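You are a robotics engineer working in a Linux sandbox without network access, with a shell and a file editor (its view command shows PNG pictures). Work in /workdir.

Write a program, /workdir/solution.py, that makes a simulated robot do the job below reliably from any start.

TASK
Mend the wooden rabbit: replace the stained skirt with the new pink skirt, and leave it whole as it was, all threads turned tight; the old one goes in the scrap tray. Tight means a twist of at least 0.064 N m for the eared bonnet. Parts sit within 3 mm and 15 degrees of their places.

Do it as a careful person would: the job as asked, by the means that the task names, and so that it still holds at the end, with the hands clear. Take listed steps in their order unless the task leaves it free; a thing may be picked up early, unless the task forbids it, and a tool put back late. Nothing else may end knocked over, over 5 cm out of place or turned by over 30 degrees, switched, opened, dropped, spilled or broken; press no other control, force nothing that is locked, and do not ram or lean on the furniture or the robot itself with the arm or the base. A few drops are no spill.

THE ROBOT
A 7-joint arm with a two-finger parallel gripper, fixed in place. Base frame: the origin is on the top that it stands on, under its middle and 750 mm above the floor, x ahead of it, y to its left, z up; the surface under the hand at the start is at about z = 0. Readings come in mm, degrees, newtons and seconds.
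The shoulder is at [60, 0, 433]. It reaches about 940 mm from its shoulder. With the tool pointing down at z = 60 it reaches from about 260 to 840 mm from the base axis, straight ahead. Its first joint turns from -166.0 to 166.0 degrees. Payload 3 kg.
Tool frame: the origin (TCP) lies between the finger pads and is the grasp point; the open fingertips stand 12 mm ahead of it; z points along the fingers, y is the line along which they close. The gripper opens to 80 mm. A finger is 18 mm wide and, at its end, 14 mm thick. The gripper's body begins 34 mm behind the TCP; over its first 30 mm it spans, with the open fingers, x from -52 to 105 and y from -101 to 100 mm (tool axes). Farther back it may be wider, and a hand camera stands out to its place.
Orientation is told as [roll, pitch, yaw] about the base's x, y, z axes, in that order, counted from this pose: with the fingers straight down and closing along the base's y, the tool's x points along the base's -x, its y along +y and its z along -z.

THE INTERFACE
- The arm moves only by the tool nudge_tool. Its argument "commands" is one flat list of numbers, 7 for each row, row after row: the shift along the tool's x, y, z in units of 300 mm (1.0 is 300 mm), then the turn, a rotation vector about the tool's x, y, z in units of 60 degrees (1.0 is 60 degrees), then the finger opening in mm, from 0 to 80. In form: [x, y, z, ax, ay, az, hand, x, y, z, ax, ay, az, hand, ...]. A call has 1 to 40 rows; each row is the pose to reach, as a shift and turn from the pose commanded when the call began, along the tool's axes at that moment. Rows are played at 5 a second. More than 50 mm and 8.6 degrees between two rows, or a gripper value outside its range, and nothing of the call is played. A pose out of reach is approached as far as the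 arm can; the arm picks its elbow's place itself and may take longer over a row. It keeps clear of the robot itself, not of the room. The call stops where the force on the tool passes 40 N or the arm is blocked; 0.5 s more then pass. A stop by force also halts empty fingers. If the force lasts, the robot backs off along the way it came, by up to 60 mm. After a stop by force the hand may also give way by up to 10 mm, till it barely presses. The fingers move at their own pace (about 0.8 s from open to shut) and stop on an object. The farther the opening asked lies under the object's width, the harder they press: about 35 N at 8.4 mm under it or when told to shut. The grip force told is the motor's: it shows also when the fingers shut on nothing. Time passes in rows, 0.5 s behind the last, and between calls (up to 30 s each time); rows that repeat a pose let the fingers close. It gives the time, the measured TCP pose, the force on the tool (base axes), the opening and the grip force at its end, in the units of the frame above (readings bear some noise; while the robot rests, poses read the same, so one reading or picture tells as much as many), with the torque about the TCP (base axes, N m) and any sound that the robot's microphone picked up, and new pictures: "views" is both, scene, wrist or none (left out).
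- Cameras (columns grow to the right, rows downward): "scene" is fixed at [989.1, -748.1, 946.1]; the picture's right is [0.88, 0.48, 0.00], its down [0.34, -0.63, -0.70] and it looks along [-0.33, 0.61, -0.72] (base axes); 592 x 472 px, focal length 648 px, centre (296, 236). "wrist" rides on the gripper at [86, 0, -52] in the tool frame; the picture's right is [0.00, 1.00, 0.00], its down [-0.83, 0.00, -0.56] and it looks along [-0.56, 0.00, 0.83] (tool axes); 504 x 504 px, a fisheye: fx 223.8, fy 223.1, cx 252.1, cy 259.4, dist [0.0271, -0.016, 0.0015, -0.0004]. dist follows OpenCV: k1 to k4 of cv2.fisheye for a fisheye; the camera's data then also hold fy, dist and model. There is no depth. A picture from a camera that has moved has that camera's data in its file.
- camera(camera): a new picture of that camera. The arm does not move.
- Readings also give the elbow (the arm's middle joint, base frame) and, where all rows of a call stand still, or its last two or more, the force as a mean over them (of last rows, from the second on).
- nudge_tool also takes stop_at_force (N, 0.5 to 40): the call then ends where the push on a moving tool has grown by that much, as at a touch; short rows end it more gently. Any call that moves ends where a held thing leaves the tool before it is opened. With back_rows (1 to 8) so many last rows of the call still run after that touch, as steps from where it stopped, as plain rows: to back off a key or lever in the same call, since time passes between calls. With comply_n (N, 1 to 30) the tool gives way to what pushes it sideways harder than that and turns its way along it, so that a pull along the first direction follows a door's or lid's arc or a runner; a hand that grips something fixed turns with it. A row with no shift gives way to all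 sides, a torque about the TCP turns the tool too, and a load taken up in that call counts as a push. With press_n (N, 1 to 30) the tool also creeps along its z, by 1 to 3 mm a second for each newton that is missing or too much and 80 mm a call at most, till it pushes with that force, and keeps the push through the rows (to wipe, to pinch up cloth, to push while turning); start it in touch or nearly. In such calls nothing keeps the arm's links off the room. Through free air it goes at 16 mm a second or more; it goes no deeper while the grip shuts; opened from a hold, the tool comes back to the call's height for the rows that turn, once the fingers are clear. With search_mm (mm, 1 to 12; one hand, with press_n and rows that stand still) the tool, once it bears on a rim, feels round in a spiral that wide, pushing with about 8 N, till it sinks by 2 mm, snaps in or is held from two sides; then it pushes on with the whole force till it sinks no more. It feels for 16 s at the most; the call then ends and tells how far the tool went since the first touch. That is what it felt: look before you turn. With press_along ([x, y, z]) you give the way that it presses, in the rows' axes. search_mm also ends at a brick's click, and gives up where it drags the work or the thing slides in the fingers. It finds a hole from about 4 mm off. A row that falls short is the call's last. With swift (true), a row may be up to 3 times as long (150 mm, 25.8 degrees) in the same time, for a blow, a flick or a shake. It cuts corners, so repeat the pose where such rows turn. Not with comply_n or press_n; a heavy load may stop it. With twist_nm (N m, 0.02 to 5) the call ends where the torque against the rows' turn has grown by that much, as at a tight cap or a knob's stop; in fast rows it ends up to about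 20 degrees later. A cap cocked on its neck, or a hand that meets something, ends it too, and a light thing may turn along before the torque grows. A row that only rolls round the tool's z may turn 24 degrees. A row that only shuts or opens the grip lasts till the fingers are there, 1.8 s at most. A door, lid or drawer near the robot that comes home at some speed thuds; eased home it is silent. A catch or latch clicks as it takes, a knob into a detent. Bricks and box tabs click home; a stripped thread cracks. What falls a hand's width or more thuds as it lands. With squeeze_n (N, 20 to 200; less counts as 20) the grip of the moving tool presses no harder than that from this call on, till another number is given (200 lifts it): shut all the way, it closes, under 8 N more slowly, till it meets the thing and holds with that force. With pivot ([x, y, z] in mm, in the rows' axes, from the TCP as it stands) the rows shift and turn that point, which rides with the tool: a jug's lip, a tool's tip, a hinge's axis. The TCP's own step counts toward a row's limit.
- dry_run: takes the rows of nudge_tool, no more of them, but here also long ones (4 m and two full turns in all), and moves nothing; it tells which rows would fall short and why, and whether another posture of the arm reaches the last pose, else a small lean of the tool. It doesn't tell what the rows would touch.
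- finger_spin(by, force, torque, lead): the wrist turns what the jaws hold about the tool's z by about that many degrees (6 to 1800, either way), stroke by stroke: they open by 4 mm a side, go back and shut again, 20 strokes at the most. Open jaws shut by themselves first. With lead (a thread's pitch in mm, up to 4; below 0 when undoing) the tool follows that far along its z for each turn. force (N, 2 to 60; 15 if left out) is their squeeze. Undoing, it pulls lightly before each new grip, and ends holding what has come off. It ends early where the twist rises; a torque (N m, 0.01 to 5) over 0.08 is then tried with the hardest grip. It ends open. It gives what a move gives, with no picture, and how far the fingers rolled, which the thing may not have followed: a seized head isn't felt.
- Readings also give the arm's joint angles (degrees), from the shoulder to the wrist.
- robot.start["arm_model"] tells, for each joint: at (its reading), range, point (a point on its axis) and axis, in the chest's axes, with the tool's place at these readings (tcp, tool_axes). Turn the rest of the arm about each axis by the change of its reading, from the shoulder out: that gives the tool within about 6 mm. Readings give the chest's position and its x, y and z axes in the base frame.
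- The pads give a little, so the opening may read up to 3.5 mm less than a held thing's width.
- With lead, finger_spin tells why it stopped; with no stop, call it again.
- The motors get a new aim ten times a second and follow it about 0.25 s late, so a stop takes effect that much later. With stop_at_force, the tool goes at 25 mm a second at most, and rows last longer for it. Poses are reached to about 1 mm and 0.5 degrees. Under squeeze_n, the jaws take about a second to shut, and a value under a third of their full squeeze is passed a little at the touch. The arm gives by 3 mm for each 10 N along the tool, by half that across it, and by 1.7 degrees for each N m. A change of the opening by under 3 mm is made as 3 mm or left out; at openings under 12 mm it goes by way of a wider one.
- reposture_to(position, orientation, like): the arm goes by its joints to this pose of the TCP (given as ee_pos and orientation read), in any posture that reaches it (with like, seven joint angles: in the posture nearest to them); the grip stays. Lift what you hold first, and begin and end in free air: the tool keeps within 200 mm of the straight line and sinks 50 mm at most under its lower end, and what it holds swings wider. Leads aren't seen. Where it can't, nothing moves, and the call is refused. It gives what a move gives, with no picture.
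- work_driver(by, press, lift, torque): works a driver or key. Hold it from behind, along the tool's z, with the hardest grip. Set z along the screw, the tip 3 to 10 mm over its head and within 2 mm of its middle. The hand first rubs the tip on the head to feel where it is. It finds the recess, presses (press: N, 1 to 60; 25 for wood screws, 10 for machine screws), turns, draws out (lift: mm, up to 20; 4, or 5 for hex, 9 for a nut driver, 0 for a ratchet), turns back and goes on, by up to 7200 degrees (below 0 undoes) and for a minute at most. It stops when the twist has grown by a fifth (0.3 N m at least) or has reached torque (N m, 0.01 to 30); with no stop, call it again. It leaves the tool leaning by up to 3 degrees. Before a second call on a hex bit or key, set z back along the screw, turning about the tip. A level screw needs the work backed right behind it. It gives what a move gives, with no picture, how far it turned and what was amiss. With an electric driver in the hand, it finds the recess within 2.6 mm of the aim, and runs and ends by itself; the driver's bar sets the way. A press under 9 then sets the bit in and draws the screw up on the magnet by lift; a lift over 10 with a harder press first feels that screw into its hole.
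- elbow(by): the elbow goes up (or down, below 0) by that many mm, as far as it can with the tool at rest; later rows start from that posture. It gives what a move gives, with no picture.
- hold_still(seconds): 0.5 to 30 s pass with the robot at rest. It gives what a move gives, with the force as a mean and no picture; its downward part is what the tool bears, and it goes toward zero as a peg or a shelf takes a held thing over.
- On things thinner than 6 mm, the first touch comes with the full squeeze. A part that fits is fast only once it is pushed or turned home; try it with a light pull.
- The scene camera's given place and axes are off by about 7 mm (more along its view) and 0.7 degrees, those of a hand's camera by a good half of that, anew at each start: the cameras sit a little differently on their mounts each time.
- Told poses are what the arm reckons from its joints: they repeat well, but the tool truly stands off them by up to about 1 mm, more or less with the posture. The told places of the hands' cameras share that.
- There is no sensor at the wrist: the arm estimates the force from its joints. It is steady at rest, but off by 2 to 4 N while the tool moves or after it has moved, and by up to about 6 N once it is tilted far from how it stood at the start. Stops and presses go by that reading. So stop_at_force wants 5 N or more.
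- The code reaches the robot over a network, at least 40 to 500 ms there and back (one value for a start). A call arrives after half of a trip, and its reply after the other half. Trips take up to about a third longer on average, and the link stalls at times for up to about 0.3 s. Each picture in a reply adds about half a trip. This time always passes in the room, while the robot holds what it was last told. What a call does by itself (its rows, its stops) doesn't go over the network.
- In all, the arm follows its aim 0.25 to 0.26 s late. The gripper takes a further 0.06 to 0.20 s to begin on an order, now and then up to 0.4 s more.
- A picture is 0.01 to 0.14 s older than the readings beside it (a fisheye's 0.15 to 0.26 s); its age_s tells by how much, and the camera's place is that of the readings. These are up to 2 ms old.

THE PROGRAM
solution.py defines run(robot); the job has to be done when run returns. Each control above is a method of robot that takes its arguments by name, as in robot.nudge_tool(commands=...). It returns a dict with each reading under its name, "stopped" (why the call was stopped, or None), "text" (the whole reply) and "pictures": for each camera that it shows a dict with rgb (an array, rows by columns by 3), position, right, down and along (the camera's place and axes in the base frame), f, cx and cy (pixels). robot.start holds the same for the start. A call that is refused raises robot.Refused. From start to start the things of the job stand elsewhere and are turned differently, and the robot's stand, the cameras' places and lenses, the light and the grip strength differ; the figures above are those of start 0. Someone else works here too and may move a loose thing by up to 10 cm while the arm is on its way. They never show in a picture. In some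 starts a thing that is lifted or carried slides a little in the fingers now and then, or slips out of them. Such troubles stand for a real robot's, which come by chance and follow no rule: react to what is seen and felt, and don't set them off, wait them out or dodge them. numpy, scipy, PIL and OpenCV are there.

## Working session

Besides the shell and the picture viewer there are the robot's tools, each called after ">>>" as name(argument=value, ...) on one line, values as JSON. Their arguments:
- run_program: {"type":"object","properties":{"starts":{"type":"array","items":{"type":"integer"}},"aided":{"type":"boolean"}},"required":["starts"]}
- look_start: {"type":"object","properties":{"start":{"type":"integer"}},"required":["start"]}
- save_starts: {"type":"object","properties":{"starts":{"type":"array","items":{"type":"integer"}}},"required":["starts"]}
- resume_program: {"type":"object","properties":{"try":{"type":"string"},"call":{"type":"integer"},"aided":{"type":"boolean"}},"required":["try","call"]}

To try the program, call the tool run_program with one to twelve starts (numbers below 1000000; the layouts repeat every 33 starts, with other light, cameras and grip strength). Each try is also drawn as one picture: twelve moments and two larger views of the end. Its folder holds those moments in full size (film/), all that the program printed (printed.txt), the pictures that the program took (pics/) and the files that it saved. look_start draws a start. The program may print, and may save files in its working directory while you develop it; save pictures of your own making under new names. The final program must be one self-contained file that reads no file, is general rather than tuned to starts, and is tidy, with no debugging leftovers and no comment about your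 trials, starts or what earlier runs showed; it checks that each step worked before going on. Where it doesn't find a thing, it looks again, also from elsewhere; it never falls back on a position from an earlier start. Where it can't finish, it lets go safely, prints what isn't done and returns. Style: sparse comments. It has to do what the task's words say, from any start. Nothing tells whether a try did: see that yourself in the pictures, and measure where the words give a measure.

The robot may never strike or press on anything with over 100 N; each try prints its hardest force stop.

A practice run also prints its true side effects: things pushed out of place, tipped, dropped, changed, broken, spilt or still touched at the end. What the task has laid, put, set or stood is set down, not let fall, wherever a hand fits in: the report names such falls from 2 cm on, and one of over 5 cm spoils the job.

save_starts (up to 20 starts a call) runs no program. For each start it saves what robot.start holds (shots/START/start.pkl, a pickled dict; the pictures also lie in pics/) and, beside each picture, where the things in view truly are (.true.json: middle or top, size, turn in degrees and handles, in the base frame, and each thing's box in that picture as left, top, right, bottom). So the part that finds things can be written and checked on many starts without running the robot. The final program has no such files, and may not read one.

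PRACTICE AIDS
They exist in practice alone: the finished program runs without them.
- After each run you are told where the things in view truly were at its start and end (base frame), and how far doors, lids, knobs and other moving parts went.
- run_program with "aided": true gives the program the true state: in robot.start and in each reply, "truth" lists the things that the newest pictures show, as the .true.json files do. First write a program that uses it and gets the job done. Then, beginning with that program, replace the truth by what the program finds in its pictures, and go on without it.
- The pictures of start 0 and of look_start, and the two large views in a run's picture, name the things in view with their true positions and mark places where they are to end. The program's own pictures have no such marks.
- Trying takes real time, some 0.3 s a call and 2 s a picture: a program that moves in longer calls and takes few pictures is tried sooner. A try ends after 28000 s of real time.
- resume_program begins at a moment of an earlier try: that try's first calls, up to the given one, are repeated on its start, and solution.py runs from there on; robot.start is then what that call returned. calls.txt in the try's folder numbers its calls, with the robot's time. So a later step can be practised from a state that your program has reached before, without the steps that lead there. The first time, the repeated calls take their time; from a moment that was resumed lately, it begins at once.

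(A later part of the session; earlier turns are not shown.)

View /workdir/runs/034_start8/film.png

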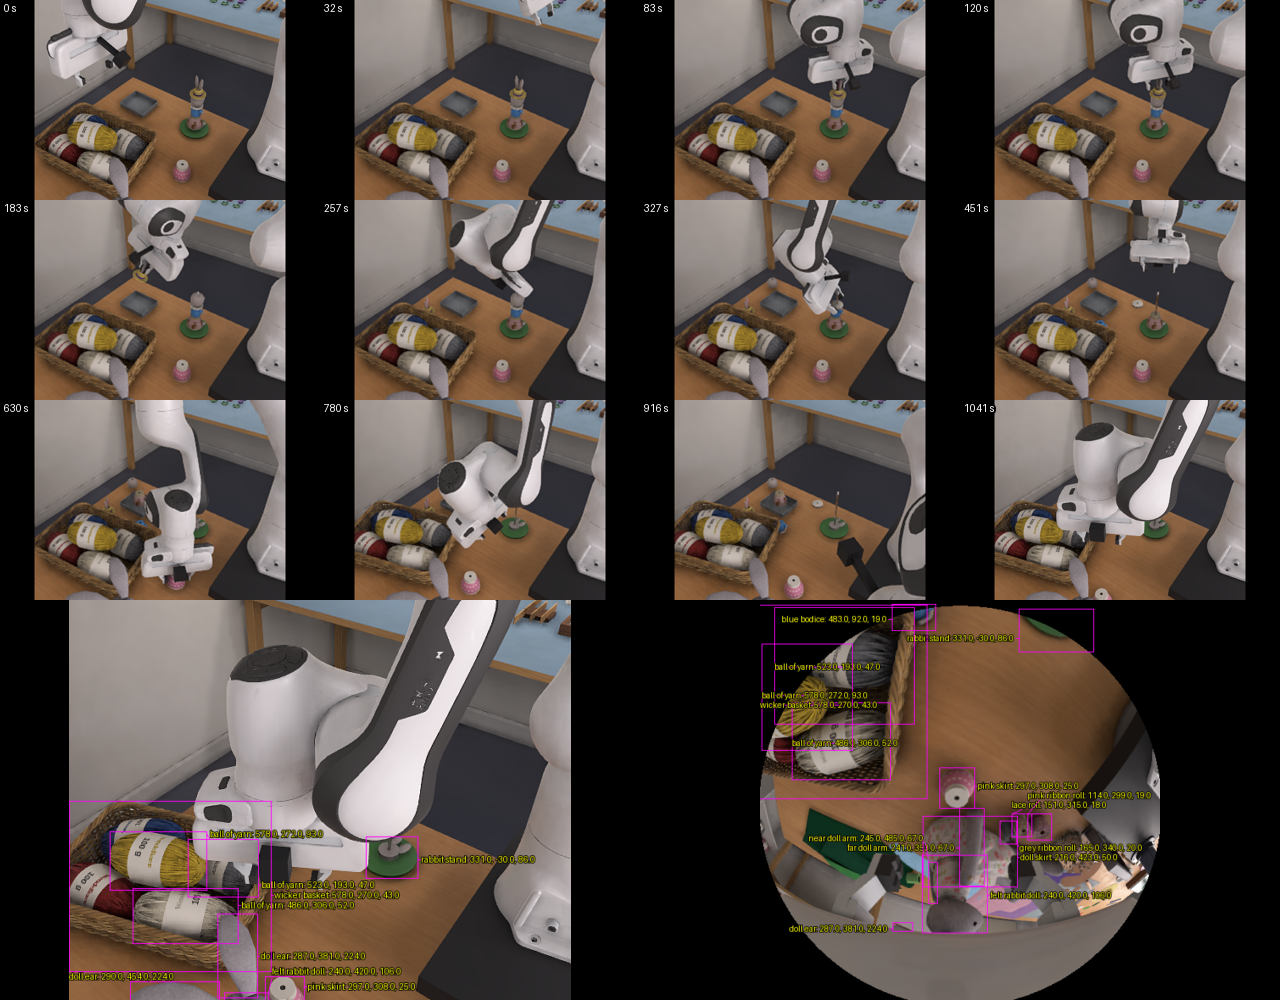

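View /workdir/view/m.png

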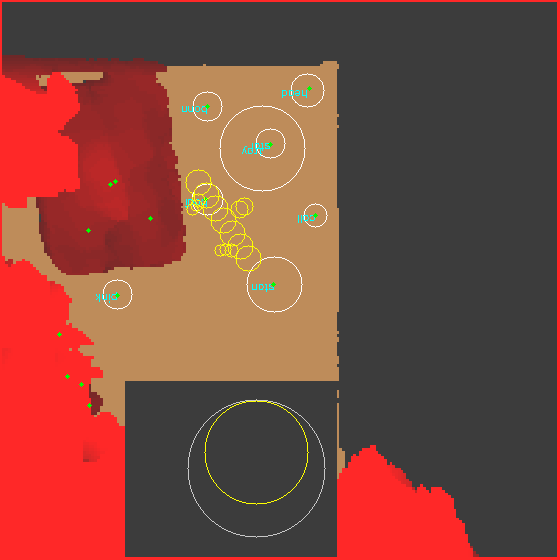

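```bash
cd /workdir; wc -l src/*; cat src/00_head* src/10_kin* src/20_arm*
```

```text
   55 src/00_head.py
  102 src/10_kin.py
  121 src/12_shapes.py
   83 src/15_view.py
  226 src/17_fit.py
  152 src/20_arm.py
   95 src/30_room.py
  113 src/40_plan.py
  131 src/50_ways.py
  140 src/60_bench.py
  234 src/70_look.py
  344 src/80_job.py
 1796 total
"""Mend the wooden rabbit: take it apart, swap the stained skirt for the pink one, rebuild it."""
import copy
from dataclasses import dataclass, replace
from itertools import product

import cv2
import numpy as np
from scipy import ndimage
from scipy.spatial.transform import Rotation

UP = np.array([0.0, 0.0, 1.0])
DOWN = np.diag([-1.0, 1.0, -1.0])
CAMERA = np.array([86.0, 0, -52])
CAMERA_AXES = np.array([[0, 1, 0], [-0.828, 0, -0.561], [-0.561, 0, 0.828]])


class Trouble(Exception):
    """A step that did not work out."""


def unit(v):
    return v / np.maximum(np.linalg.norm(v, axis=-1, keepdims=True), 1e-9)


def wrap(angle, period=360):
    return (angle + period / 2) % period - period / 2


def ray(heading):
    h = np.radians(heading)
    return np.stack([np.cos(h), np.sin(h), 0 * h], -1)


def bearing(v):
    return np.degrees(np.arctan2(v[1], v[0]))


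def at(p, z):
    return np.array([p[0], p[1], z], float)


def turn(rotvec):
    return Rotation.from_rotvec(rotvec, degrees=True).as_matrix()


def rotvec(R):
    return Rotation.from_matrix(R).as_rotvec(degrees=True)


def aim(heading, dip):
    """Tool axes for fingers that point along a heading, dip degrees below level, camera on top."""
    u, d = ray(heading), np.radians(dip)
    z = u * np.cos(d) - UP * np.sin(d)
    x = u * np.sin(d) + UP * np.cos(d)
    return np.stack([x, np.cross(z, x), z], -1)


# ---------------------------------------------------------------- the arm's shape and reach

# Spheres (joints before it, x, y, z, radius) with the arm straight up, from the shoulder.
LINK_SPHERES = np.array([
    (0, -30, 0, -270, 95), (0, 0, 0, -170, 70), (1, 0, -30, -80, 65), (1, 0, -65, 0, 65),
    (2, 0, 65, 0, 65), (2, 0, 25, 90, 65), (2, 0, 0, 170, 62), (3, 20, 15, 240, 62),
    (3, 82, 55, 316, 58), (4, 82, -55, 316, 58), (4, 20, -15, 390, 60), (5, 0, 0, 470, 60),
    (5, 0, 40, 530, 50), (5, 0, 75, 590, 38), (5, 0, 80, 640, 42), (5, 0, 80, 700, 52),
    (6, 0, 0, 700, 54), (6, -45, 0, 700, 52), (6, -88, 0, 660, 50), (6, -88, 0, 715, 50),
    (7, -88, 0, 775, 47)], float)
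PALM_SPHERES = np.array(
    [(0, y, z, 24) for y in np.linspace(-82, 82, 7) for z in (-54, -82)]
    + [(-41, 0, -57, 17), (-41, 0, -76, 17), (93, 0, -63, 21), (60, 0, -82, 12),
       (-14, -66, -116, 24), (14, -66, -116, 24)], float)


def hand_spheres(opening):
    half = opening / 2
    fingers = [(0, s * (half + y), z, r) for s in (-1, 1) for y, z, r in ((7, 3, 11), (9, -11, 12), (15, -25, 13))]
    return np.vstack([PALM_SPHERES, fingers])


class Kinematics:
    """Works on many postures at once; angles in degrees."""

    def __init__(self, start):
        model = start["arm_model"]
        axes, origin = np.array(start["chest axes"]).T, np.array(start["chest position"])
        self.limits = np.array(model["range"])
        self.points = np.array(model["point"]) @ axes.T + origin
        self.axes = unit(np.array(model["axis"]) @ axes.T)
        self.tcp, self.tool = axes @ model["tcp"] + origin, axes @ np.array(model["tool_axes"]).T
        tcp, tool, points, axes = self.forward(-np.array([model["at"]]))
        self.tcp, self.tool, self.points, self.axes = tcp[0], tool[0], points[0], axes[0]
        self.shoulder = self.points[1]

    def frames(self, q):
        R, t = [np.tile(np.eye(3), (len(q), 1, 1))], [np.zeros((len(q), 3))]
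        for axis, point, angle in zip(self.axes, self.points, np.radians(q).T):
            K = np.cross(np.eye(3), axis)
            Q = np.eye(3) + np.sin(angle)[:, None, None] * K + (1 - np.cos(angle))[:, None, None] * (K @ K)
            R.append(R[-1] @ Q)
            t.append(t[-1] + (R[-2] - R[-1]) @ point)
        return np.stack(R, 1), np.stack(t, 1)

    def forward(self, q):
        R, t = self.frames(q)
        points = np.einsum("njab,jb->nja", R[:, :7], self.points) + t[:, :7]
        axes = np.einsum("njab,jb->nja", R[:, :7], self.axes)
        return R[:, 7] @ self.tcp + t[:, 7], R[:, 7] @ self.tool, points, axes

    def margin(self, q):
        return np.minimum(q - self.limits[:, 0], self.limits[:, 1] - q).min(-1)

    def inverse(self, p, R, q, steps=12, settle=0):
        """Postures near q that reach the poses; the first `settle` steps also seek the middle of the ranges."""
        q = np.array(q, float)
        low, high = self.limits.T
        for i in range(settle + steps + 1):
            tcp, tool, points, axes = self.forward(q)
            miss = np.hstack([(p - tcp) / 300, np.radians(rotvec(R @ tool.transpose(0, 2, 1)))])
            if i == settle + steps:
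                return q, np.linalg.norm(miss, axis=1) < 0.004
            J = np.concatenate([np.cross(axes, tcp[:, None] - points) / 300, axes], 2)
            Jt = J.transpose(0, 2, 1)
            away = 1.2 * (np.exp((low - q) / 4) - np.exp((q - high) / 4)) * (i < settle + steps - 3)
            if i < settle:
                away = 0.6 * (np.exp((low - q) / 18) - np.exp((q - high) / 18))
                away[:, 2] -= q[:, 2] / 900
            rest = miss[..., None] - Jt @ away[..., None]
            step = (J @ np.linalg.solve(Jt @ J + 5e-4 * np.eye(6), rest))[..., 0] + away
            step *= np.minimum(1, 0.4 / np.maximum(np.abs(step).max(1, keepdims=True), 1e-9))
            q += np.degrees(step)
            if i < settle / 2:
                q[:, 6] = wrap(q[:, 6] - self.limits[6].mean()) + self.limits[6].mean()
                q[:, :6] = np.clip(q[:, :6], low[:6], high[:6])
            else:
                q = np.clip(q, low, high)

    def seeds(self, p):
        """A few first guesses for each place: elbow above, swung to either side, and wrist flipped."""
        shapes = np.array([(0, 30, 0, 120, 0, 45, 0), (-25, 50, 15, 110, 90, 70, 25), (25, 50, -15, 110, -90, 70, -25),
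                           (-60, 50, 50, 150, 60, 100, -60), (60, 50, -50, 150, -60, 100, -30),
                           (-45, 15, 55, 150, 150, -20, -45), (45, 15, -55, 150, -150, -20, -45)], float)
        q = np.tile(shapes, (len(p), 1, 1))
        q[..., 0] += bearing((p - self.shoulder).T)[:, None]
        return np.clip(q, *self.limits.T)

    def spheres(self, q, opening):
        R, t = self.frames(q)
        link = LINK_SPHERES[:, 0].astype(int)
        hand = hand_spheres(opening)
        links = np.einsum("nsab,sb->nsa", R[:, link], LINK_SPHERES[:, 1:4] + self.shoulder) + t[:, link]
        hands = (hand[:, :3] @ self.tool.T + self.tcp) @ R[:, 7].transpose(0, 2, 1) + t[:, 7, None]
        return np.concatenate([links, hands], 1), np.r_[LINK_SPHERES[:, 4], hand[:, 3]]

    @staticmethod
    def self_gap(centres, radii):
        gaps = np.linalg.norm(centres[:, :7, None] - centres[:, None, 13:], axis=-1)
        return (gaps - radii[:7, None] - radii[13:]).min((1, 2))


# ---------------------------------------------------------------- moving the arm

CARRY = 10  # mm a row: a part is carried slowly


class Slip(Trouble):
    """The held part has left the fingers."""


class Arm:
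    """Keeps the commanded pose (p, R) apart from the measured one (tcp, tool).

    An opening under `least` means that the held part is gone."""

    def __init__(self, robot):
        self.robot, self.kin = robot, Kinematics(robot.start)
        self.opening, self.least, self.mount = 80, -1, np.zeros(6)
        self.cast = colour_cast(robot.start["pictures"]["wrist"])
        self.read(robot.start)
        self.sync()

    @property
    def loaded(self):
        return self.least > 0

    def read(self, reply):
        self.reply, self.width = reply, reply["width"]
        self.q, self.tcp = np.array(reply["joint angles"]), np.array(reply["ee_pos"], float)
        self.tool = Rotation.from_euler("xyz", reply["orientation"], degrees=True).as_matrix() @ DOWN

    def sync(self):
        self.p, self.R = self.tcp, self.tool

    def rows(self, poses):
        rows = [[*self.R.T @ (p - self.p) / 300, *rotvec(self.R.T @ R) / 60, self.opening] for p, R in poses]
        return np.ravel(rows).tolist()

    def follow(self, poses, **options):
        """Plays the poses; tells whether a touch ended them."""
        for i in range(0, len(poses), 40):
            chunk = poses[i:i + 40]
            self.read(self.robot.nudge_tool(commands=self.rows(chunk), **options))
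            try:
                self.check()
            except Trouble as trouble:
                self.sync()
                if "stop_at_force" in options and self.reply["stopped"] and not isinstance(trouble, Slip):
                    return True
                raise
            self.p, self.R = chunk[-1]
        return False

    def line(self, p, R, step):
        shift, spin = p - self.p, rotvec(R @ self.R.T)
        count = int(np.ceil(max(np.linalg.norm(shift) / step, np.linalg.norm(spin) / 7, 1)))
        return [(self.p + shift * i / count, turn(spin * i / count) @ self.R) for i in range(1, count + 1)]

    def move(self, p, R=None, step=None, **options):
        return self.follow(self.line(p, self.R if R is None else R, step or (CARRY if self.loaded else 30)), **options)

    def feel(self, p, R=None, step=5, force=6, **options):
        """A guarded move; tells whether it met something."""
        return self.move(p, R, step, stop_at_force=force, **options)

    def reach(self, p, R=None, force=7, **options):
        """A guarded move that has to get there. The force reading is noisy, so a stop counts only if it repeats."""
        for attempt in range(5):
            before = self.tcp
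            if not self.feel(p, R, force=force, **options):
                return
            if attempt and np.linalg.norm(self.tcp - before) < 1.5:
                break
        raise Trouble("something is in the hand's way")

    def lower(self, p, slack=4):
        """Goes down until something bears, which should be no more than `slack` over p."""
        if self.p[2] > p[2] + slack + 2:
            self.reach(p + (slack + 2) * UP)
        for _ in range(6):
            before = self.tcp[2]
            if not self.feel(p - 20 * UP, step=1.5, force=5):
                raise Trouble("the part found nothing to stand on")
            if self.tcp[2] < p[2] + 2 or before - self.tcp[2] < 0.5:
                break
        if self.tcp[2] > p[2] + slack:
            raise Trouble("the part would not go down")

    def settle(self):
        """Takes out what the arm lags behind its command."""
        p, R = self.p, self.R
        self.move(2 * p - self.tcp, R @ self.tool.T @ R)
        self.p, self.R = p, R

    def wiggle(self, p):
        """Rubs in small circles round p."""
        self.follow([(p + 1.2 * ray(heading), self.R) for heading in range(0, 540, 36)] + [(p, self.R)])

    def roll(self, angle, press=0, pitch=0, rate=8):
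        """Turns about the upright, rising as on a thread and held down by `press` meanwhile."""
        angles = np.linspace(0, angle, int(np.ceil(abs(angle) / rate)) + 1)
        poses = [(self.p + pitch * a / 360 * UP, turn(a * UP) @ self.R) for a in angles]
        self.follow([(p - press * UP, R) for p, R in poses] + poses[-1:])

    def fingers(self, opening, squeeze=200):
        self.opening = opening
        self.follow([(self.p, self.R)], squeeze_n=squeeze)

    def glide(self, q):
        """Takes the tool slowly along the way that it would go to the posture."""
        p, R = self.kin.forward(np.linspace(self.q, q, 41))[:2]
        rows = np.linalg.norm(np.diff(p, axis=0), axis=1).sum() / CARRY + np.linalg.norm(rotvec(R[-1] @ R[0].T)) / 6
        picks = np.linspace(40, 0, min(int(rows) + 1, 40), endpoint=False).astype(int)[::-1]
        self.read(self.robot.nudge_tool(commands=self.rows(zip(p[picks], R[picks]))))
        self.sync()
        if "out of reach" not in self.reply["text"]:
            self.check()

    def reposture(self, q, longest=70):
        """Goes to a posture by the joints, in steps short enough to keep to the straight way between them."""
        longest = min(longest, 25) if self.loaded else longest
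        begin, count = self.q, int(np.abs(q - self.q)[:6].max() // longest) + 1
        for i in range(1, count + 1):
            like = begin + (q - begin) * i / count
            p, R = (value[0] for value in self.kin.forward(like[None])[:2])
            orientation = Rotation.from_matrix(R @ DOWN).as_euler("xyz", degrees=True)
            try:
                if self.loaded:
                    self.glide(like)
                self.read(self.robot.reposture_to(position=p.tolist(), orientation=orientation.tolist(), like=like.tolist()))
            except self.robot.Refused:
                if longest < 20:
                    raise
                return self.reposture(q, longest / 2)
            self.sync()
            self.check()

    def check(self):
        stopped = self.reply["stopped"]
        if "held thing" in (stopped or "") or self.width < self.least:
            raise Slip("the part slipped in the fingers")
        if stopped or "out of reach" in self.reply["text"]:
            raise Trouble(stopped or "a pose was out of reach")

    def wait(self, seconds=0.5):
        self.read(self.robot.hold_still(seconds=seconds))

    def look(self):
        self.wait()
        self.check()
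        return View(self.robot.camera(camera="wrist")["pictures"]["wrist"], self.cast, self.mount, self.width)
```

```bash
cd /workdir; cat src/40_plan* src/50_ways*
```

```text
# ---------------------------------------------------------------- choosing postures

@dataclass
class Way:
    """Poses for the hand to follow from free air, with the arm's postures along them."""
    choice: object
    cost: float
    p: np.ndarray
    R: np.ndarray
    q: np.ndarray = None


def tightness(gap):
    return 8 * np.exp(-np.maximum(gap, 0) / 10)


def between(values, count=3):
    """The values along axis 1 with further ones in between."""
    steps = np.arange((values.shape[1] - 1) * count + 1) / count
    return np.einsum("ij,nj...->ni...", np.maximum(1 - np.abs(steps[:, None] - np.arange(values.shape[1])), 0), values)


class Planner:
    def __init__(self, arm, room):
        self.arm, self.kin, self.room = arm, arm.kin, room

    def clearance(self, q, things, opening=80, handled=()):
        """How far the arm stays from the room, the things and itself. The hand may be near `handled` things."""
        centres, radii = self.kin.spheres(q, opening)
        links, hand = slice(4, len(LINK_SPHERES)), slice(len(LINK_SPHERES), None)
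        arm = self.room.gaps(centres[:, links], radii[links], [*things, *handled])
        return np.min([np.minimum(arm, centres[:, links, 2] - radii[links]).min(1) - 5,
                       self.room.gaps(centres[:, hand], radii[hand], things).min(1),
                       self.kin.self_gap(centres, radii) - 8], 0)

    def rank(self, ways, things, opening=80, handled=(), load=0, limit=50):
        """Gives the ways postures and sorts them by room and reach; drops those that can't be gone."""
        if not ways:
            return []
        costs, p, R = (np.array([getattr(way, key) for way in ways], float) for key in ("cost", "p", "R"))
        hand = np.vstack([hand_spheres(opening), (0, 0, 0, load)])
        wrists = np.linalg.norm(p - 215 * R[..., 2] - self.kin.shoulder, axis=-1)
        strain = np.exp((wrists.max(1) - 690) / 30) + np.exp((280 - wrists.min(1)) / 50)
        picks = np.argsort(costs + strain)[:25 * limit]
        gaps = self.room.gaps(between(p[picks, :, None] + hand[:, :3] @ R[picks].swapaxes(-1, -2)), hand[:, 3], things)
        gaps = gaps.min((1, 2))
        order = np.argsort((costs + strain)[picks] + tightness(gaps) + 1e6 * (gaps <= 2))[:min(limit, (gaps > 2).sum())]
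        if not len(order):
            return []
        count, mid, picks = p.shape[1], p.shape[1] // 2, picks[order]
        seeds = np.concatenate([self.kin.seeds(p[picks, mid]), np.tile(self.arm.q, (len(picks), 1, 1))], 1)
        picks, gaps = np.repeat(picks, seeds.shape[1]), np.repeat(gaps[order], seeds.shape[1])
        q = np.zeros((len(picks), count, 7))
        q[:, mid], good = self.kin.inverse(p[picks, mid], R[picks, mid], seeds.reshape(-1, 7), settle=22)
        for i in [*range(mid + 1, count), *range(mid - 1, -1, -1), None]:
            picks, gaps, q = picks[good], gaps[good], q[good]
            if not len(picks):
                return []
            if i is not None:
                q[:, i], good = self.kin.inverse(p[picks, i], R[picks, i], q[:, i - np.sign(i - mid)])
        gaps = np.minimum(gaps, self.clearance(q.reshape(-1, 7), things, opening, handled).reshape(-1, count).min(1))
        margins = self.kin.margin(q).min(1)
        costs = (costs[picks] + tightness(gaps) + 8 * np.exp(-margins / 7) + np.abs(q[:, 0] - self.arm.q)[:, :6].max(1) / 120
                 + np.abs(np.diff(q[..., :6], axis=1)).max(-1, initial=0).sum(1) / 150)
        return [replace(ways[picks[i]], cost=costs[i], p=p[picks[i]], R=R[picks[i]], q=q[i])
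                for i in np.argsort(costs) if gaps[i] > 2 and margins[i] > 3]

    def sweep(self, way):
        """Spheres (x, y, z, radius) that the arm fills near the table on this way."""
        centres, radii = self.kin.spheres(between(way.q[None])[0], 76)
        spheres = np.dstack([centres, np.broadcast_to(radii, centres.shape[:2])]).reshape(-1, 4)
        return spheres[spheres[:, 2] - spheres[:, 3] < 110]

    def route(self, goal, things, load, inland):
        """Postures that lead clear of everything to the goal, or None.

        A load reaches that far round the TCP; it is kept about `inland` mm inside the bare table."""
        begin = self.arm.q

        def room_at(q):
            tcp = self.kin.forward(q)[0]
            return np.min([self.clearance(q, things), self.room.gaps(tcp, load, things), tcp[:, 2] - 70], 0)

        def over_table(q):
            return self.room.inland[self.room.cells(self.kin.forward(q)[0])]

        def clear(a, b):
            q = np.linspace(a, b, 20, axis=-2)[..., 1:-1, :].reshape(-1, 7)
            return ((room_at(q) >= wanted) & (over_table(q) >= inland)).reshape(-1, 18).all(1)

        def length(a, b):
            return np.linalg.norm(a - b, axis=-1)

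        ends = np.array([begin, goal])
        wanted, inland = min(20, room_at(ends).min() - 1), min(inland, over_table(ends).min() - 10)
        if clear(begin, goal)[0]:
            return [goal]
        spread = np.linspace(8, 45, 300)[:, None] * np.random.default_rng(0).normal(size=(3, 300, 7))
        vias = np.vstack([(begin + goal) / 2 + spread[0], begin + spread[1] / 2, goal + spread[2] / 2])
        vias = np.clip(vias, self.kin.limits[:, 0] + 8, self.kin.limits[:, 1] - 8)
        vias = vias[(room_at(vias) > 35) & (over_table(vias) >= inland)]
        vias = vias[np.argsort(length(begin, vias) + length(vias, goal))[:250]]
        if not len(vias):
            return None
        outward, inward = clear(begin, vias), clear(vias, goal)
        if (outward & inward).any():
            return [vias[outward & inward][0], goal]
        first, second = (vias[i] for i in np.nonzero(outward[:, None] & inward))
        picks = np.argsort(length(begin, first) + 2 * length(first, second) + length(second, goal))[:250]
        picks = picks[clear(first[picks], second[picks])] if len(picks) else picks
        return [first[picks[0]], second[picks[0]], goal] if len(picks) else None


# ---------------------------------------------------------------- grips and ways

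ROD, ABOVE, HOVER, TRAY_FLOOR = 171, 217, 150, 4
ORDER = ("pink skirt", "bodice", "collar", "head", "bonnet")
ANY_SIDE = range(0, 360, 15)


@dataclass
class Handling:
    """How a part is handled on the rod: `dips` gives the TCP's height over its foot for each dip of the fingers."""
    seat: float
    width: float
    opening: float
    sides: list
    dips: dict
    skew_cost: float
    waist: float
    safe_tilt: float


def about(*angles):
    return [side + angle for side in (0, 180) for angle in angles]


PARTS = {
    "stained skirt": Handling(22, 54.7, 76, ANY_SIDE, {20: 21}, 0, waist=21, safe_tilt=38),
    "pink skirt": Handling(22, 54.7, 76, ANY_SIDE, {33: 21}, 0, waist=21, safe_tilt=38),
    "bodice": Handling(72, 49.5, 72, about(-20, -10, 0, 10, 20), {40: 28}, 2, waist=27, safe_tilt=24),
    "collar": Handling(110, 43, 66, ANY_SIDE, {45: 15.5}, 0, waist=5, safe_tilt=40),
    "head": Handling(120, 44, 70, about(-30, -15, 0, 15, 30), dict.fromkeys((45, 60, 75, 90), 21.5), 0.7, waist=21, safe_tilt=14),
    "bonnet": Handling(161, 6, 50, about(90), {90: 39}, 0, waist=15, safe_tilt=42)}


@dataclass(eq=False)
class Grip:
    """The tool's place and axes in a part's own axes."""
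    p: np.ndarray
    R: np.ndarray
    cost: float = 0

    @staticmethod
    def of(part, p, R):
        return Grip((p - part.p) @ part.R, part.R.T @ R)

    def on(self, part):
        return part.p + part.R @ self.p, part.R @ self.R


def rod_grips(name):
    """The grips for a part on the rod. The head is best held from above, with its face toward the camera."""
    part = PARTS[name]
    for side, (dip, height) in product(part.sides, part.dips.items()):
        blind = name == "head" and abs(wrap(side)) > 90
        yield Grip(height * UP, aim(side, dip), part.skew_cost * (wrap(side, 180) / 20) ** 2 + (max(part.dips) - dip) / 15 + 3 * blind)


GRIPS = {name: list(rod_grips(name)) for name in PARTS}


def ahead(R):
    return np.cross(UP, R[:, 1])


def lowest(dip):
    """The TCP's height at which the hand meets the table."""
    return np.interp(dip, (20, 30, 34, 38, 60, 90, 116, 120), (34.4, 23.9, 19.3, 15.5, 15.1, 13, 16, 22))


def landing(part, grip, dips=range(21, 121, 2)):
    """The held part's most nearly upright pose on the table, with its cost, among the hand's dips."""
    options = []
    for dip in dips:
        pose = part.resting(np.zeros(3), aim(0, dip) @ grip.R.T)
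        drop = max(lowest(dip) - grip.on(pose)[0][2], 0)
        lean = pose.tilt / PARTS[part.name].safe_tilt
        options.append((drop + min(3 * lean ** 2, 7 + lean / 2), pose.shift(drop * UP)))
    return min(options, key=lambda option: option[0])


def free_grips(part, cramped):
    """Grips on a part that lies or stands anyhow, to set it down again as nearly upright as can be.

    In a cramped place it is taken with the fingertips, with the hand rolled, or a skirt by its band."""
    handling, lying = PARTS[part.name], 25 < part.tilt < 155
    headings = bearing(part.R[:, 2]) + np.array(about(-12, 0, 12)) if lying else part.facing + np.array(handling.sides)
    headings = ANY_SIDE if cramped and part.name == "head" else headings
    waists = [handling.dips[90] if part.name == "bonnet" and not lying else handling.waist] + [44] * (cramped and "skirt" in part.name)
    extras = [(6, 0), (6, -12), (6, 12)] if cramped else [(0, 0)]
    points, grips = SURFACES[part.name] @ part.R.T + part.p, []
    for heading, dip, waist, (back, roll) in product(headings, (33, 45, 55, 65, 78, 90, 100, 110, 117), waists, extras):
        R, p = aim(heading, dip) @ turn(roll * UP), part.p + part.R[:, 2] * waist
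        back = max(back, (lowest(dip) + abs(roll) / 1.5 + points[:, 2].min() + 1 - p[2]) / -R[2, 2])
        if back < 16 and ((points - p) @ R[:, 2]).min() + back > -32:
            grips.append(Grip.of(part, p - back * R[:, 2], R))
            grips[-1].cost = landing(part, grips[-1], range(21, 121, 4))[0] + (back / 8) ** 2 + 5 * abs(R[:, 1] @ part.R[:, 2])
    return grips


def make_way(choice, cost, poses):
    return Way(choice, cost, *(np.array(column) for column in zip(*poses)))


def table_way(grip, part, cost=0, slide=0):
    """Straight down to a part's place; with `slide`, down behind it and then level."""
    p, R = grip.on(part)
    back = p - slide * ahead(R)
    poses = [(at(back, HOVER), R), (back + (4 if slide else 55) * UP, R), (p, R)]
    return make_way((grip, part, slide), cost + bool(slide), poses)


def rod_way(name, grip, stand, facing, window=0, cost=0):
    """From a lookout behind the rod, over it, and down to the part's seat.

    For the bonnet the hand goes on to roll a quarter turn to either side of the angle `window`."""
    seat = PARTS[name].seat
    p, R = grip.on(Thing(name, at(stand.p, seat), facing))
    top = at(p, max(ABOVE, p[2] - seat + ROD + 7))
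    poses = [(top - (70 if R[2, 2] > -0.9 else 60) * ahead(R), R), (top, R)]
    if name == "bonnet":
        poses += [(p, turn(angle * UP) @ R) for angle in (0, window, window - 90, window, window + 90)]
    elif name == "pink skirt":
        # Steeply held, the camera would meet the rod: the hand swivels flat about the pads on the way down.
        flat = turn(R[:, 1] * (np.degrees(np.arcsin(-R[2, 2])) - 20))
        pads = at(p, seat + 12.5)
        low = pads + flat @ (p - pads)
        poses += [(at(p, 135), R), (at(low, 95), flat @ R), (low, flat @ R)]
    else:
        poses += [((top + p) / 2, R), (p, R)]
    return make_way((grip, facing, window), cost + grip.cost, poses)
```

```bash
cd /workdir; cat src/30_room* src/60_bench* 
```

```text
# ---------------------------------------------------------------- what stands about

CELL, CLUTTER = 5, 285
# The robot's own stand: a slab (middle, half sizes) on a round foot, and a mast (place, radius).
SLAB, FOOT, MAST = (np.array([-30, 45, 85]), np.array([171, 176, 16])), 125, (np.array([-170, 172]), 45)


def plain_ground(view):
    """Masks of the bare table, and of the table and the floor: large even areas, wooden or dark."""
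    light = view.tone[..., 2]
    grain = cv2.GaussianBlur((light - cv2.GaussianBlur(light, (0, 0), 2)) ** 2, (0, 0), 1.2)
    wood = np.linalg.norm(cv2.blur(view.tone[..., :2], (3, 3)) - TONES[TABLE][:2], axis=-1) < 0.14
    masks = []
    for kind, least in ((wood, 300), (~wood & (light < -0.3), 4000)):
        areas, _ = ndimage.label(ndimage.binary_opening(kind & (grain < 0.03 ** 2) & (view.open > 0), iterations=2))
        large = (areas > 0) & (np.bincount(areas.ravel())[areas] > least)
        masks.append(ndimage.binary_dilation(large, iterations=2))
    return np.float32(masks[0]), np.float32(masks[0] | masks[1])


def stereo_heights(views, grid):
    """For each pixel of each view, the height at which the other views agree with it; huge if at none."""
    size, window = (2 * len(grid),) * 2, (9, 9)
    pixels = np.dstack(np.indices(views[0].open.shape)[::-1])[1::3, 1::3]
    slopes = [rays[..., :2] / np.maximum(-rays[..., 2:], 0.05) for rays in (view.rays(pixels) for view in views)]
    levels, scores = np.arange(0, CLUTTER, 5), []
    for z in levels:
        maps = [cv2.resize(view.project(grid + z * UP), size) for view in views]
        seen = [cv2.blur(lookup(view.open, m), window) > 0.99 for view, m in zip(views, maps)]
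        detail = [lookup(view.tone[..., 2], m) for view, m in zip(views, maps)]
        detail = [d - cv2.blur(d, window) for d in detail]
        detail = [d * s / np.sqrt(cv2.blur(d * d, window) + 0.02 ** 2) for d, s in zip(detail, seen)]
        scores.append([])
        for view, mine, slope in zip(views, detail, slopes):
            agree = np.sort([cv2.blur(mine * other, window) for other in detail if other is not mine], 0)[-2:].mean(0)
            places = view.origin[:2] + slope * (view.origin[2] - z) - grid[0, 0, :2]
            scores[-1].append(lookup(agree, places[..., ::-1] * 2 / CELL + 0.5))
    scores = ndimage.uniform_filter(np.array(scores), (1, 1, 3, 3))
    heights = np.where(scores.max(0) > 0.5, levels[scores.argmax(0)], 1000).astype(np.float32)
    heights = ndimage.grey_opening(ndimage.median_filter(heights, (1, 3, 3)), (1, 5, 5))
    return [cv2.resize(h, views[0].open.shape, interpolation=cv2.INTER_NEAREST) for h in heights]


class Room:
    """A height map round the rabbit. What has not been seen counts as tall clutter."""

    def __init__(self, centre, lens):
        self.grid, self.lens = square(500, CELL) + at(centre, 0), lens
        self.set(np.full(self.grid.shape[:2], CLUTTER), np.zeros(self.grid.shape[:2], bool))

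    def chart(self, views, things):
        """Lowers the map wherever the views see through to something farther; the things are left out."""
        levels = np.arange(10, CLUTTER, 10)
        under = np.min([thing.footprint(self.grid) for thing in things], 0) < 14
        slab = (np.abs(self.grid - SLAB[0]) < SLAB[1] + 15)[..., :2].all(-1)
        votes, sights = np.zeros((2, len(levels), *under.shape))
        wood = under.copy()
        for view, surface in zip(views, stereo_heights(views, self.grid)):
            table, ground = plain_ground(view)
            wood |= view.sample(table, self.grid)[0] > 0.5
            for i, z in enumerate(levels):
                pixels = view.project(self.grid + z * UP)
                seen = lookup(view.open, pixels) > 0.99
                sights[i] += seen
                votes[i] += seen * (2 * lookup(ground, pixels) + (lookup(surface, pixels, cv2.INTER_NEAREST) < z))
        heights, standing = np.zeros(under.shape), np.ones_like(under)
        for z, solid, sure in zip(levels, (votes < 1.9) & ~under & ~slab, sights >= 3):
            standing = ndimage.binary_opening(solid & ndimage.binary_dilation(standing), np.ones((2, 2)))
            standing = ndimage.binary_dilation(standing, iterations=4, mask=solid & sure)
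            heights[standing] = z + 5
        self.set(heights, wood & (heights == 0) & ~slab)

    def set(self, heights, bare):
        """`inland` tells how far a place lies inside the bare part of the table."""
        self.inland = (ndimage.distance_transform_edt(bare) - ndimage.distance_transform_edt(~bare)) * CELL
        heights[[0, -1]] = heights[:, [0, -1]] = CLUTTER
        self.heights, self.levels = heights, np.arange(15, CLUTTER + 1, 10)
        self.spaces = np.dstack([cv2.distanceTransform(np.uint8(heights <= level - 5), cv2.DIST_L2, 5) * CELL
                                 for level in self.levels])

    def cells(self, points):
        index = np.rint((points[..., :2] - self.grid[0, 0, :2]) / CELL).astype(int)
        return tuple(np.moveaxis(np.clip(index, 0, len(self.grid) - 1), -1, 0))

    def gaps(self, centres, radii, things):
        """How far each sphere stays from everything but the table itself."""
        over = np.maximum(centres[..., 2:].astype(np.float32) - self.levels.astype(np.float32), 0)
        gaps = [np.sqrt((self.spaces[self.cells(centres)] ** 2 + over ** 2).min(-1)),
                np.linalg.norm(np.maximum(np.abs(centres - SLAB[0]) - SLAB[1], 0), axis=-1),
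                np.hypot(np.linalg.norm(centres[..., :2], axis=-1) - FOOT, np.maximum(centres[..., 2] - SLAB[0][2], 0)),
                np.linalg.norm(centres[..., :2] - MAST[0], axis=-1) - MAST[1],
                np.linalg.norm(centres - self.lens, axis=-1) - 70]
        return np.min(gaps + [thing.distance(centres) for thing in things], 0) - radii


# ---------------------------------------------------------------- where things are, and where they can go

def cheapest(ways):
    return sorted(ways, key=lambda way: way.cost)


class Bench:
    """The rabbit as it stands (`stack`), the things on the table (`loose`) and the part in the hand."""

    def __init__(self, arm, room):
        self.arm, self.room, self.planner = arm, room, Planner(arm, room)
        self.stack, self.loose, self.held, self.grip = [], [], None, None

    @property
    def stand(self):
        return self.stack[0]

    @property
    def things(self):
        return self.stack + self.loose

    def named(self, name):
        return next(thing for thing in [*self.things, self.held] if thing and thing.name == name)

    def besides(self, part):
        return [thing for thing in self.things if thing.name != part.name]

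    def floor(self, p):
        """The point under p on the table, in the tray or on the stand's base."""
        return at(p, TRAY_FLOOR * (self.named("tray").footprint(p) < 0) + 9 * (self.stand.footprint(p) < 0))

    def rod_ways(self, part, grips=None, spins=(0,)):
        """Ways to the part's seat. A round part may be spun from the way it should face."""
        facing = part.facing if part in self.stack else self.stand.facing
        windows = (-60, 0, 60) if part.name == "bonnet" else (0,)
        ways = [rod_way(part.name, grip, self.stand, facing + spin, window, 6 * (spin and part.name == "collar"))
                for grip in grips or GRIPS[part.name] for spin in spins for window in windows]
        others = [thing for thing in self.loose if thing.name != part.name]
        return self.planner.rank(ways, others, PARTS[part.name].opening, self.stack)

    def table_ways(self, part, costs, others, opening=None):
        """Ways to a part on the table, for the grips that have a cost."""
        ways = [table_way(grip, part, cost, slide) for grip, cost in costs.items() for slide in (0, 45)]
        return self.planner.rank(ways, others, opening or PARTS[part.name].opening, limit=50 + len(ways) // 30)

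    def free_ways(self, part, others):
        ways = []
        for cramped in (False, True):
            if not ways or ways[0].cost > 10:
                ways = cheapest(ways + self.table_ways(part, {grip: grip.cost for grip in free_grips(part, cramped)}, others, 76))
        return ways

    def onward_ways(self, part):
        """For each grip, its ways to the rod."""
        onward = {}
        for way in self.rod_ways(part):
            onward.setdefault(way.choice[0], []).append(way)
        return onward

    def fit_ways(self, part, others, onward):
        """Ways to an upright part with a grip that also takes it onto the rod."""
        if part.tilt > 1 or not onward:
            return []
        if part.name == "pink skirt":
            return self.table_ways(part, dict.fromkeys(GRIPS[part.name], 0), others)
        costs = {grip: ways[0].cost for grip, ways in onward.items()}
        ways = self.table_ways(part, {**dict.fromkeys(GRIPS[part.name] * (part.name == "collar"), 12), **costs}, others)
        for way in ways:
            way.cost += min((np.abs(rod.q[0] - way.q[0])[:6].max() for rod in onward.get(way.choice[0], ())), default=0) / 120
        return cheapest(ways)

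    def tray_ways(self, part, grip):
        """Ways to set the part into the tray; the hand may have to be steeper than it holds the part."""
        tray, ways = self.named("tray"), []
        for dip in (45, 55, 70, 90):
            cost, pose = landing(part, grip, [dip])
            for heading in ANY_SIDE if pose.tilt < PARTS[part.name].safe_tilt else ():
                ways.append(table_way(grip, pose.copy().shift(at(tray.p, TRAY_FLOOR), turn(heading * UP)), cost / 2))
        return self.planner.rank(ways, self.besides(part), 64)

    def parking_ways(self, part, grip, reserved=(), booked=()):
        """Ways to bare places where the part is out of the reserved ways and clear of the booked places."""
        others, pose = self.besides(part), landing(part, grip)[1]
        space = self.room.inland[::3, ::3] - part.radius
        places = self.room.grid[::3, ::3][space > 12]
        beside = np.min([thing.footprint(places) for thing in [*others, *booked]], 0) - part.radius
        spheres = np.vstack([self.planner.sweep(way) for way in reserved] + [[(0, 0, 999, 0)]])
        level = np.maximum(np.linalg.norm(places[:, None, :2] - spheres[:, :2], axis=-1) - part.radius, 0)
        gap = (np.hypot(level, np.maximum(spheres[:, 2] - part.height, 0)) - spheres[:, 3]).min(1)
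        costs = (tightness(gap) + tightness(beside) / 2 + 3 * np.exp(-space[space > 12] / 35)
                 + np.linalg.norm(places - self.stand.p, axis=1) / 200)
        picks = np.argsort(costs + 1e6 * ((gap < 4) | (beside < 8)))[:min(200, ((gap >= 4) & (beside >= 8)).sum())]
        ways = [table_way(grip, pose.copy().shift(places[i], turn(heading * UP)), costs[i])
                for i in picks for heading in range(i % 2 * 15, 360, 30)]
        return self.planner.rank(ways, others, PARTS[part.name].opening, load=part.radius, limit=80)

    def regrip_ways(self, part, grip):
        """Ways to set the part down where it can be taken with a better grip."""
        others, onward, ways, tried = self.besides(part), self.onward_ways(part), [], []
        for way in self.parking_ways(part, grip):
            pose = way.choice[1]
            if len(tried) > 30 or len(ways) > 8:
                break
            if any(np.linalg.norm(pose.p - old.p) < 40 and abs(wrap(pose.facing - old.facing)) < 40 for old in tried):
                continue
            tried.append(pose)
            if pose.tilt > PARTS[part.name].safe_tilt:
                then = self.free_ways(part.resting(at(pose.middle, 0), aim(bearing(pose.R[:, 2]), 0)), others)
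            elif part.name == "stained skirt":
                then = self.free_ways(stood_up(pose), others)
            else:
                then = self.fit_ways(stood_up(pose), others, onward)
            ways += [replace(way, cost=way.cost + after.cost) for after in then[:1]]
        return cheapest(ways)

    def reserve(self, current):
        """The ways that later steps need, and places booked for the parts that come off after the current one."""
        pink, stained = self.named("pink skirt"), self.named("stained skirt")
        rods = {part: self.rod_ways(part)[:1] for part in dict.fromkeys([*self.stack[1:], current, pink])}
        ways, booked = [way for best in rods.values() for way in best], []
        if stained in self.stack:
            bare = [self.stand, *(thing for thing in self.loose if thing is not pink)]
            ways += self.tray_ways(stained, GRIPS[stained.name][0])[:1]
            ways += (self.fit_ways(pink, bare, rods[pink]) or self.free_ways(pink, bare))[:1]
            for part in self.stack[2:]:
                for rod in rods[part]:
                    for way in self.parking_ways(part, rod.choice[0], ways, booked)[:1]:
                        ways.append(way)
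                        booked.append(way.choice[1])
        return ways, booked


def stood_up(pose, level=0):
    """The part as it stands once it has rocked onto its foot."""
    axis = pose.R[:, 2]
    upright = Thing(pose.name, at(pose.p, level))
    upright.R = turn(unit(np.cross(axis, UP)) * pose.tilt) @ pose.R
    return upright
```

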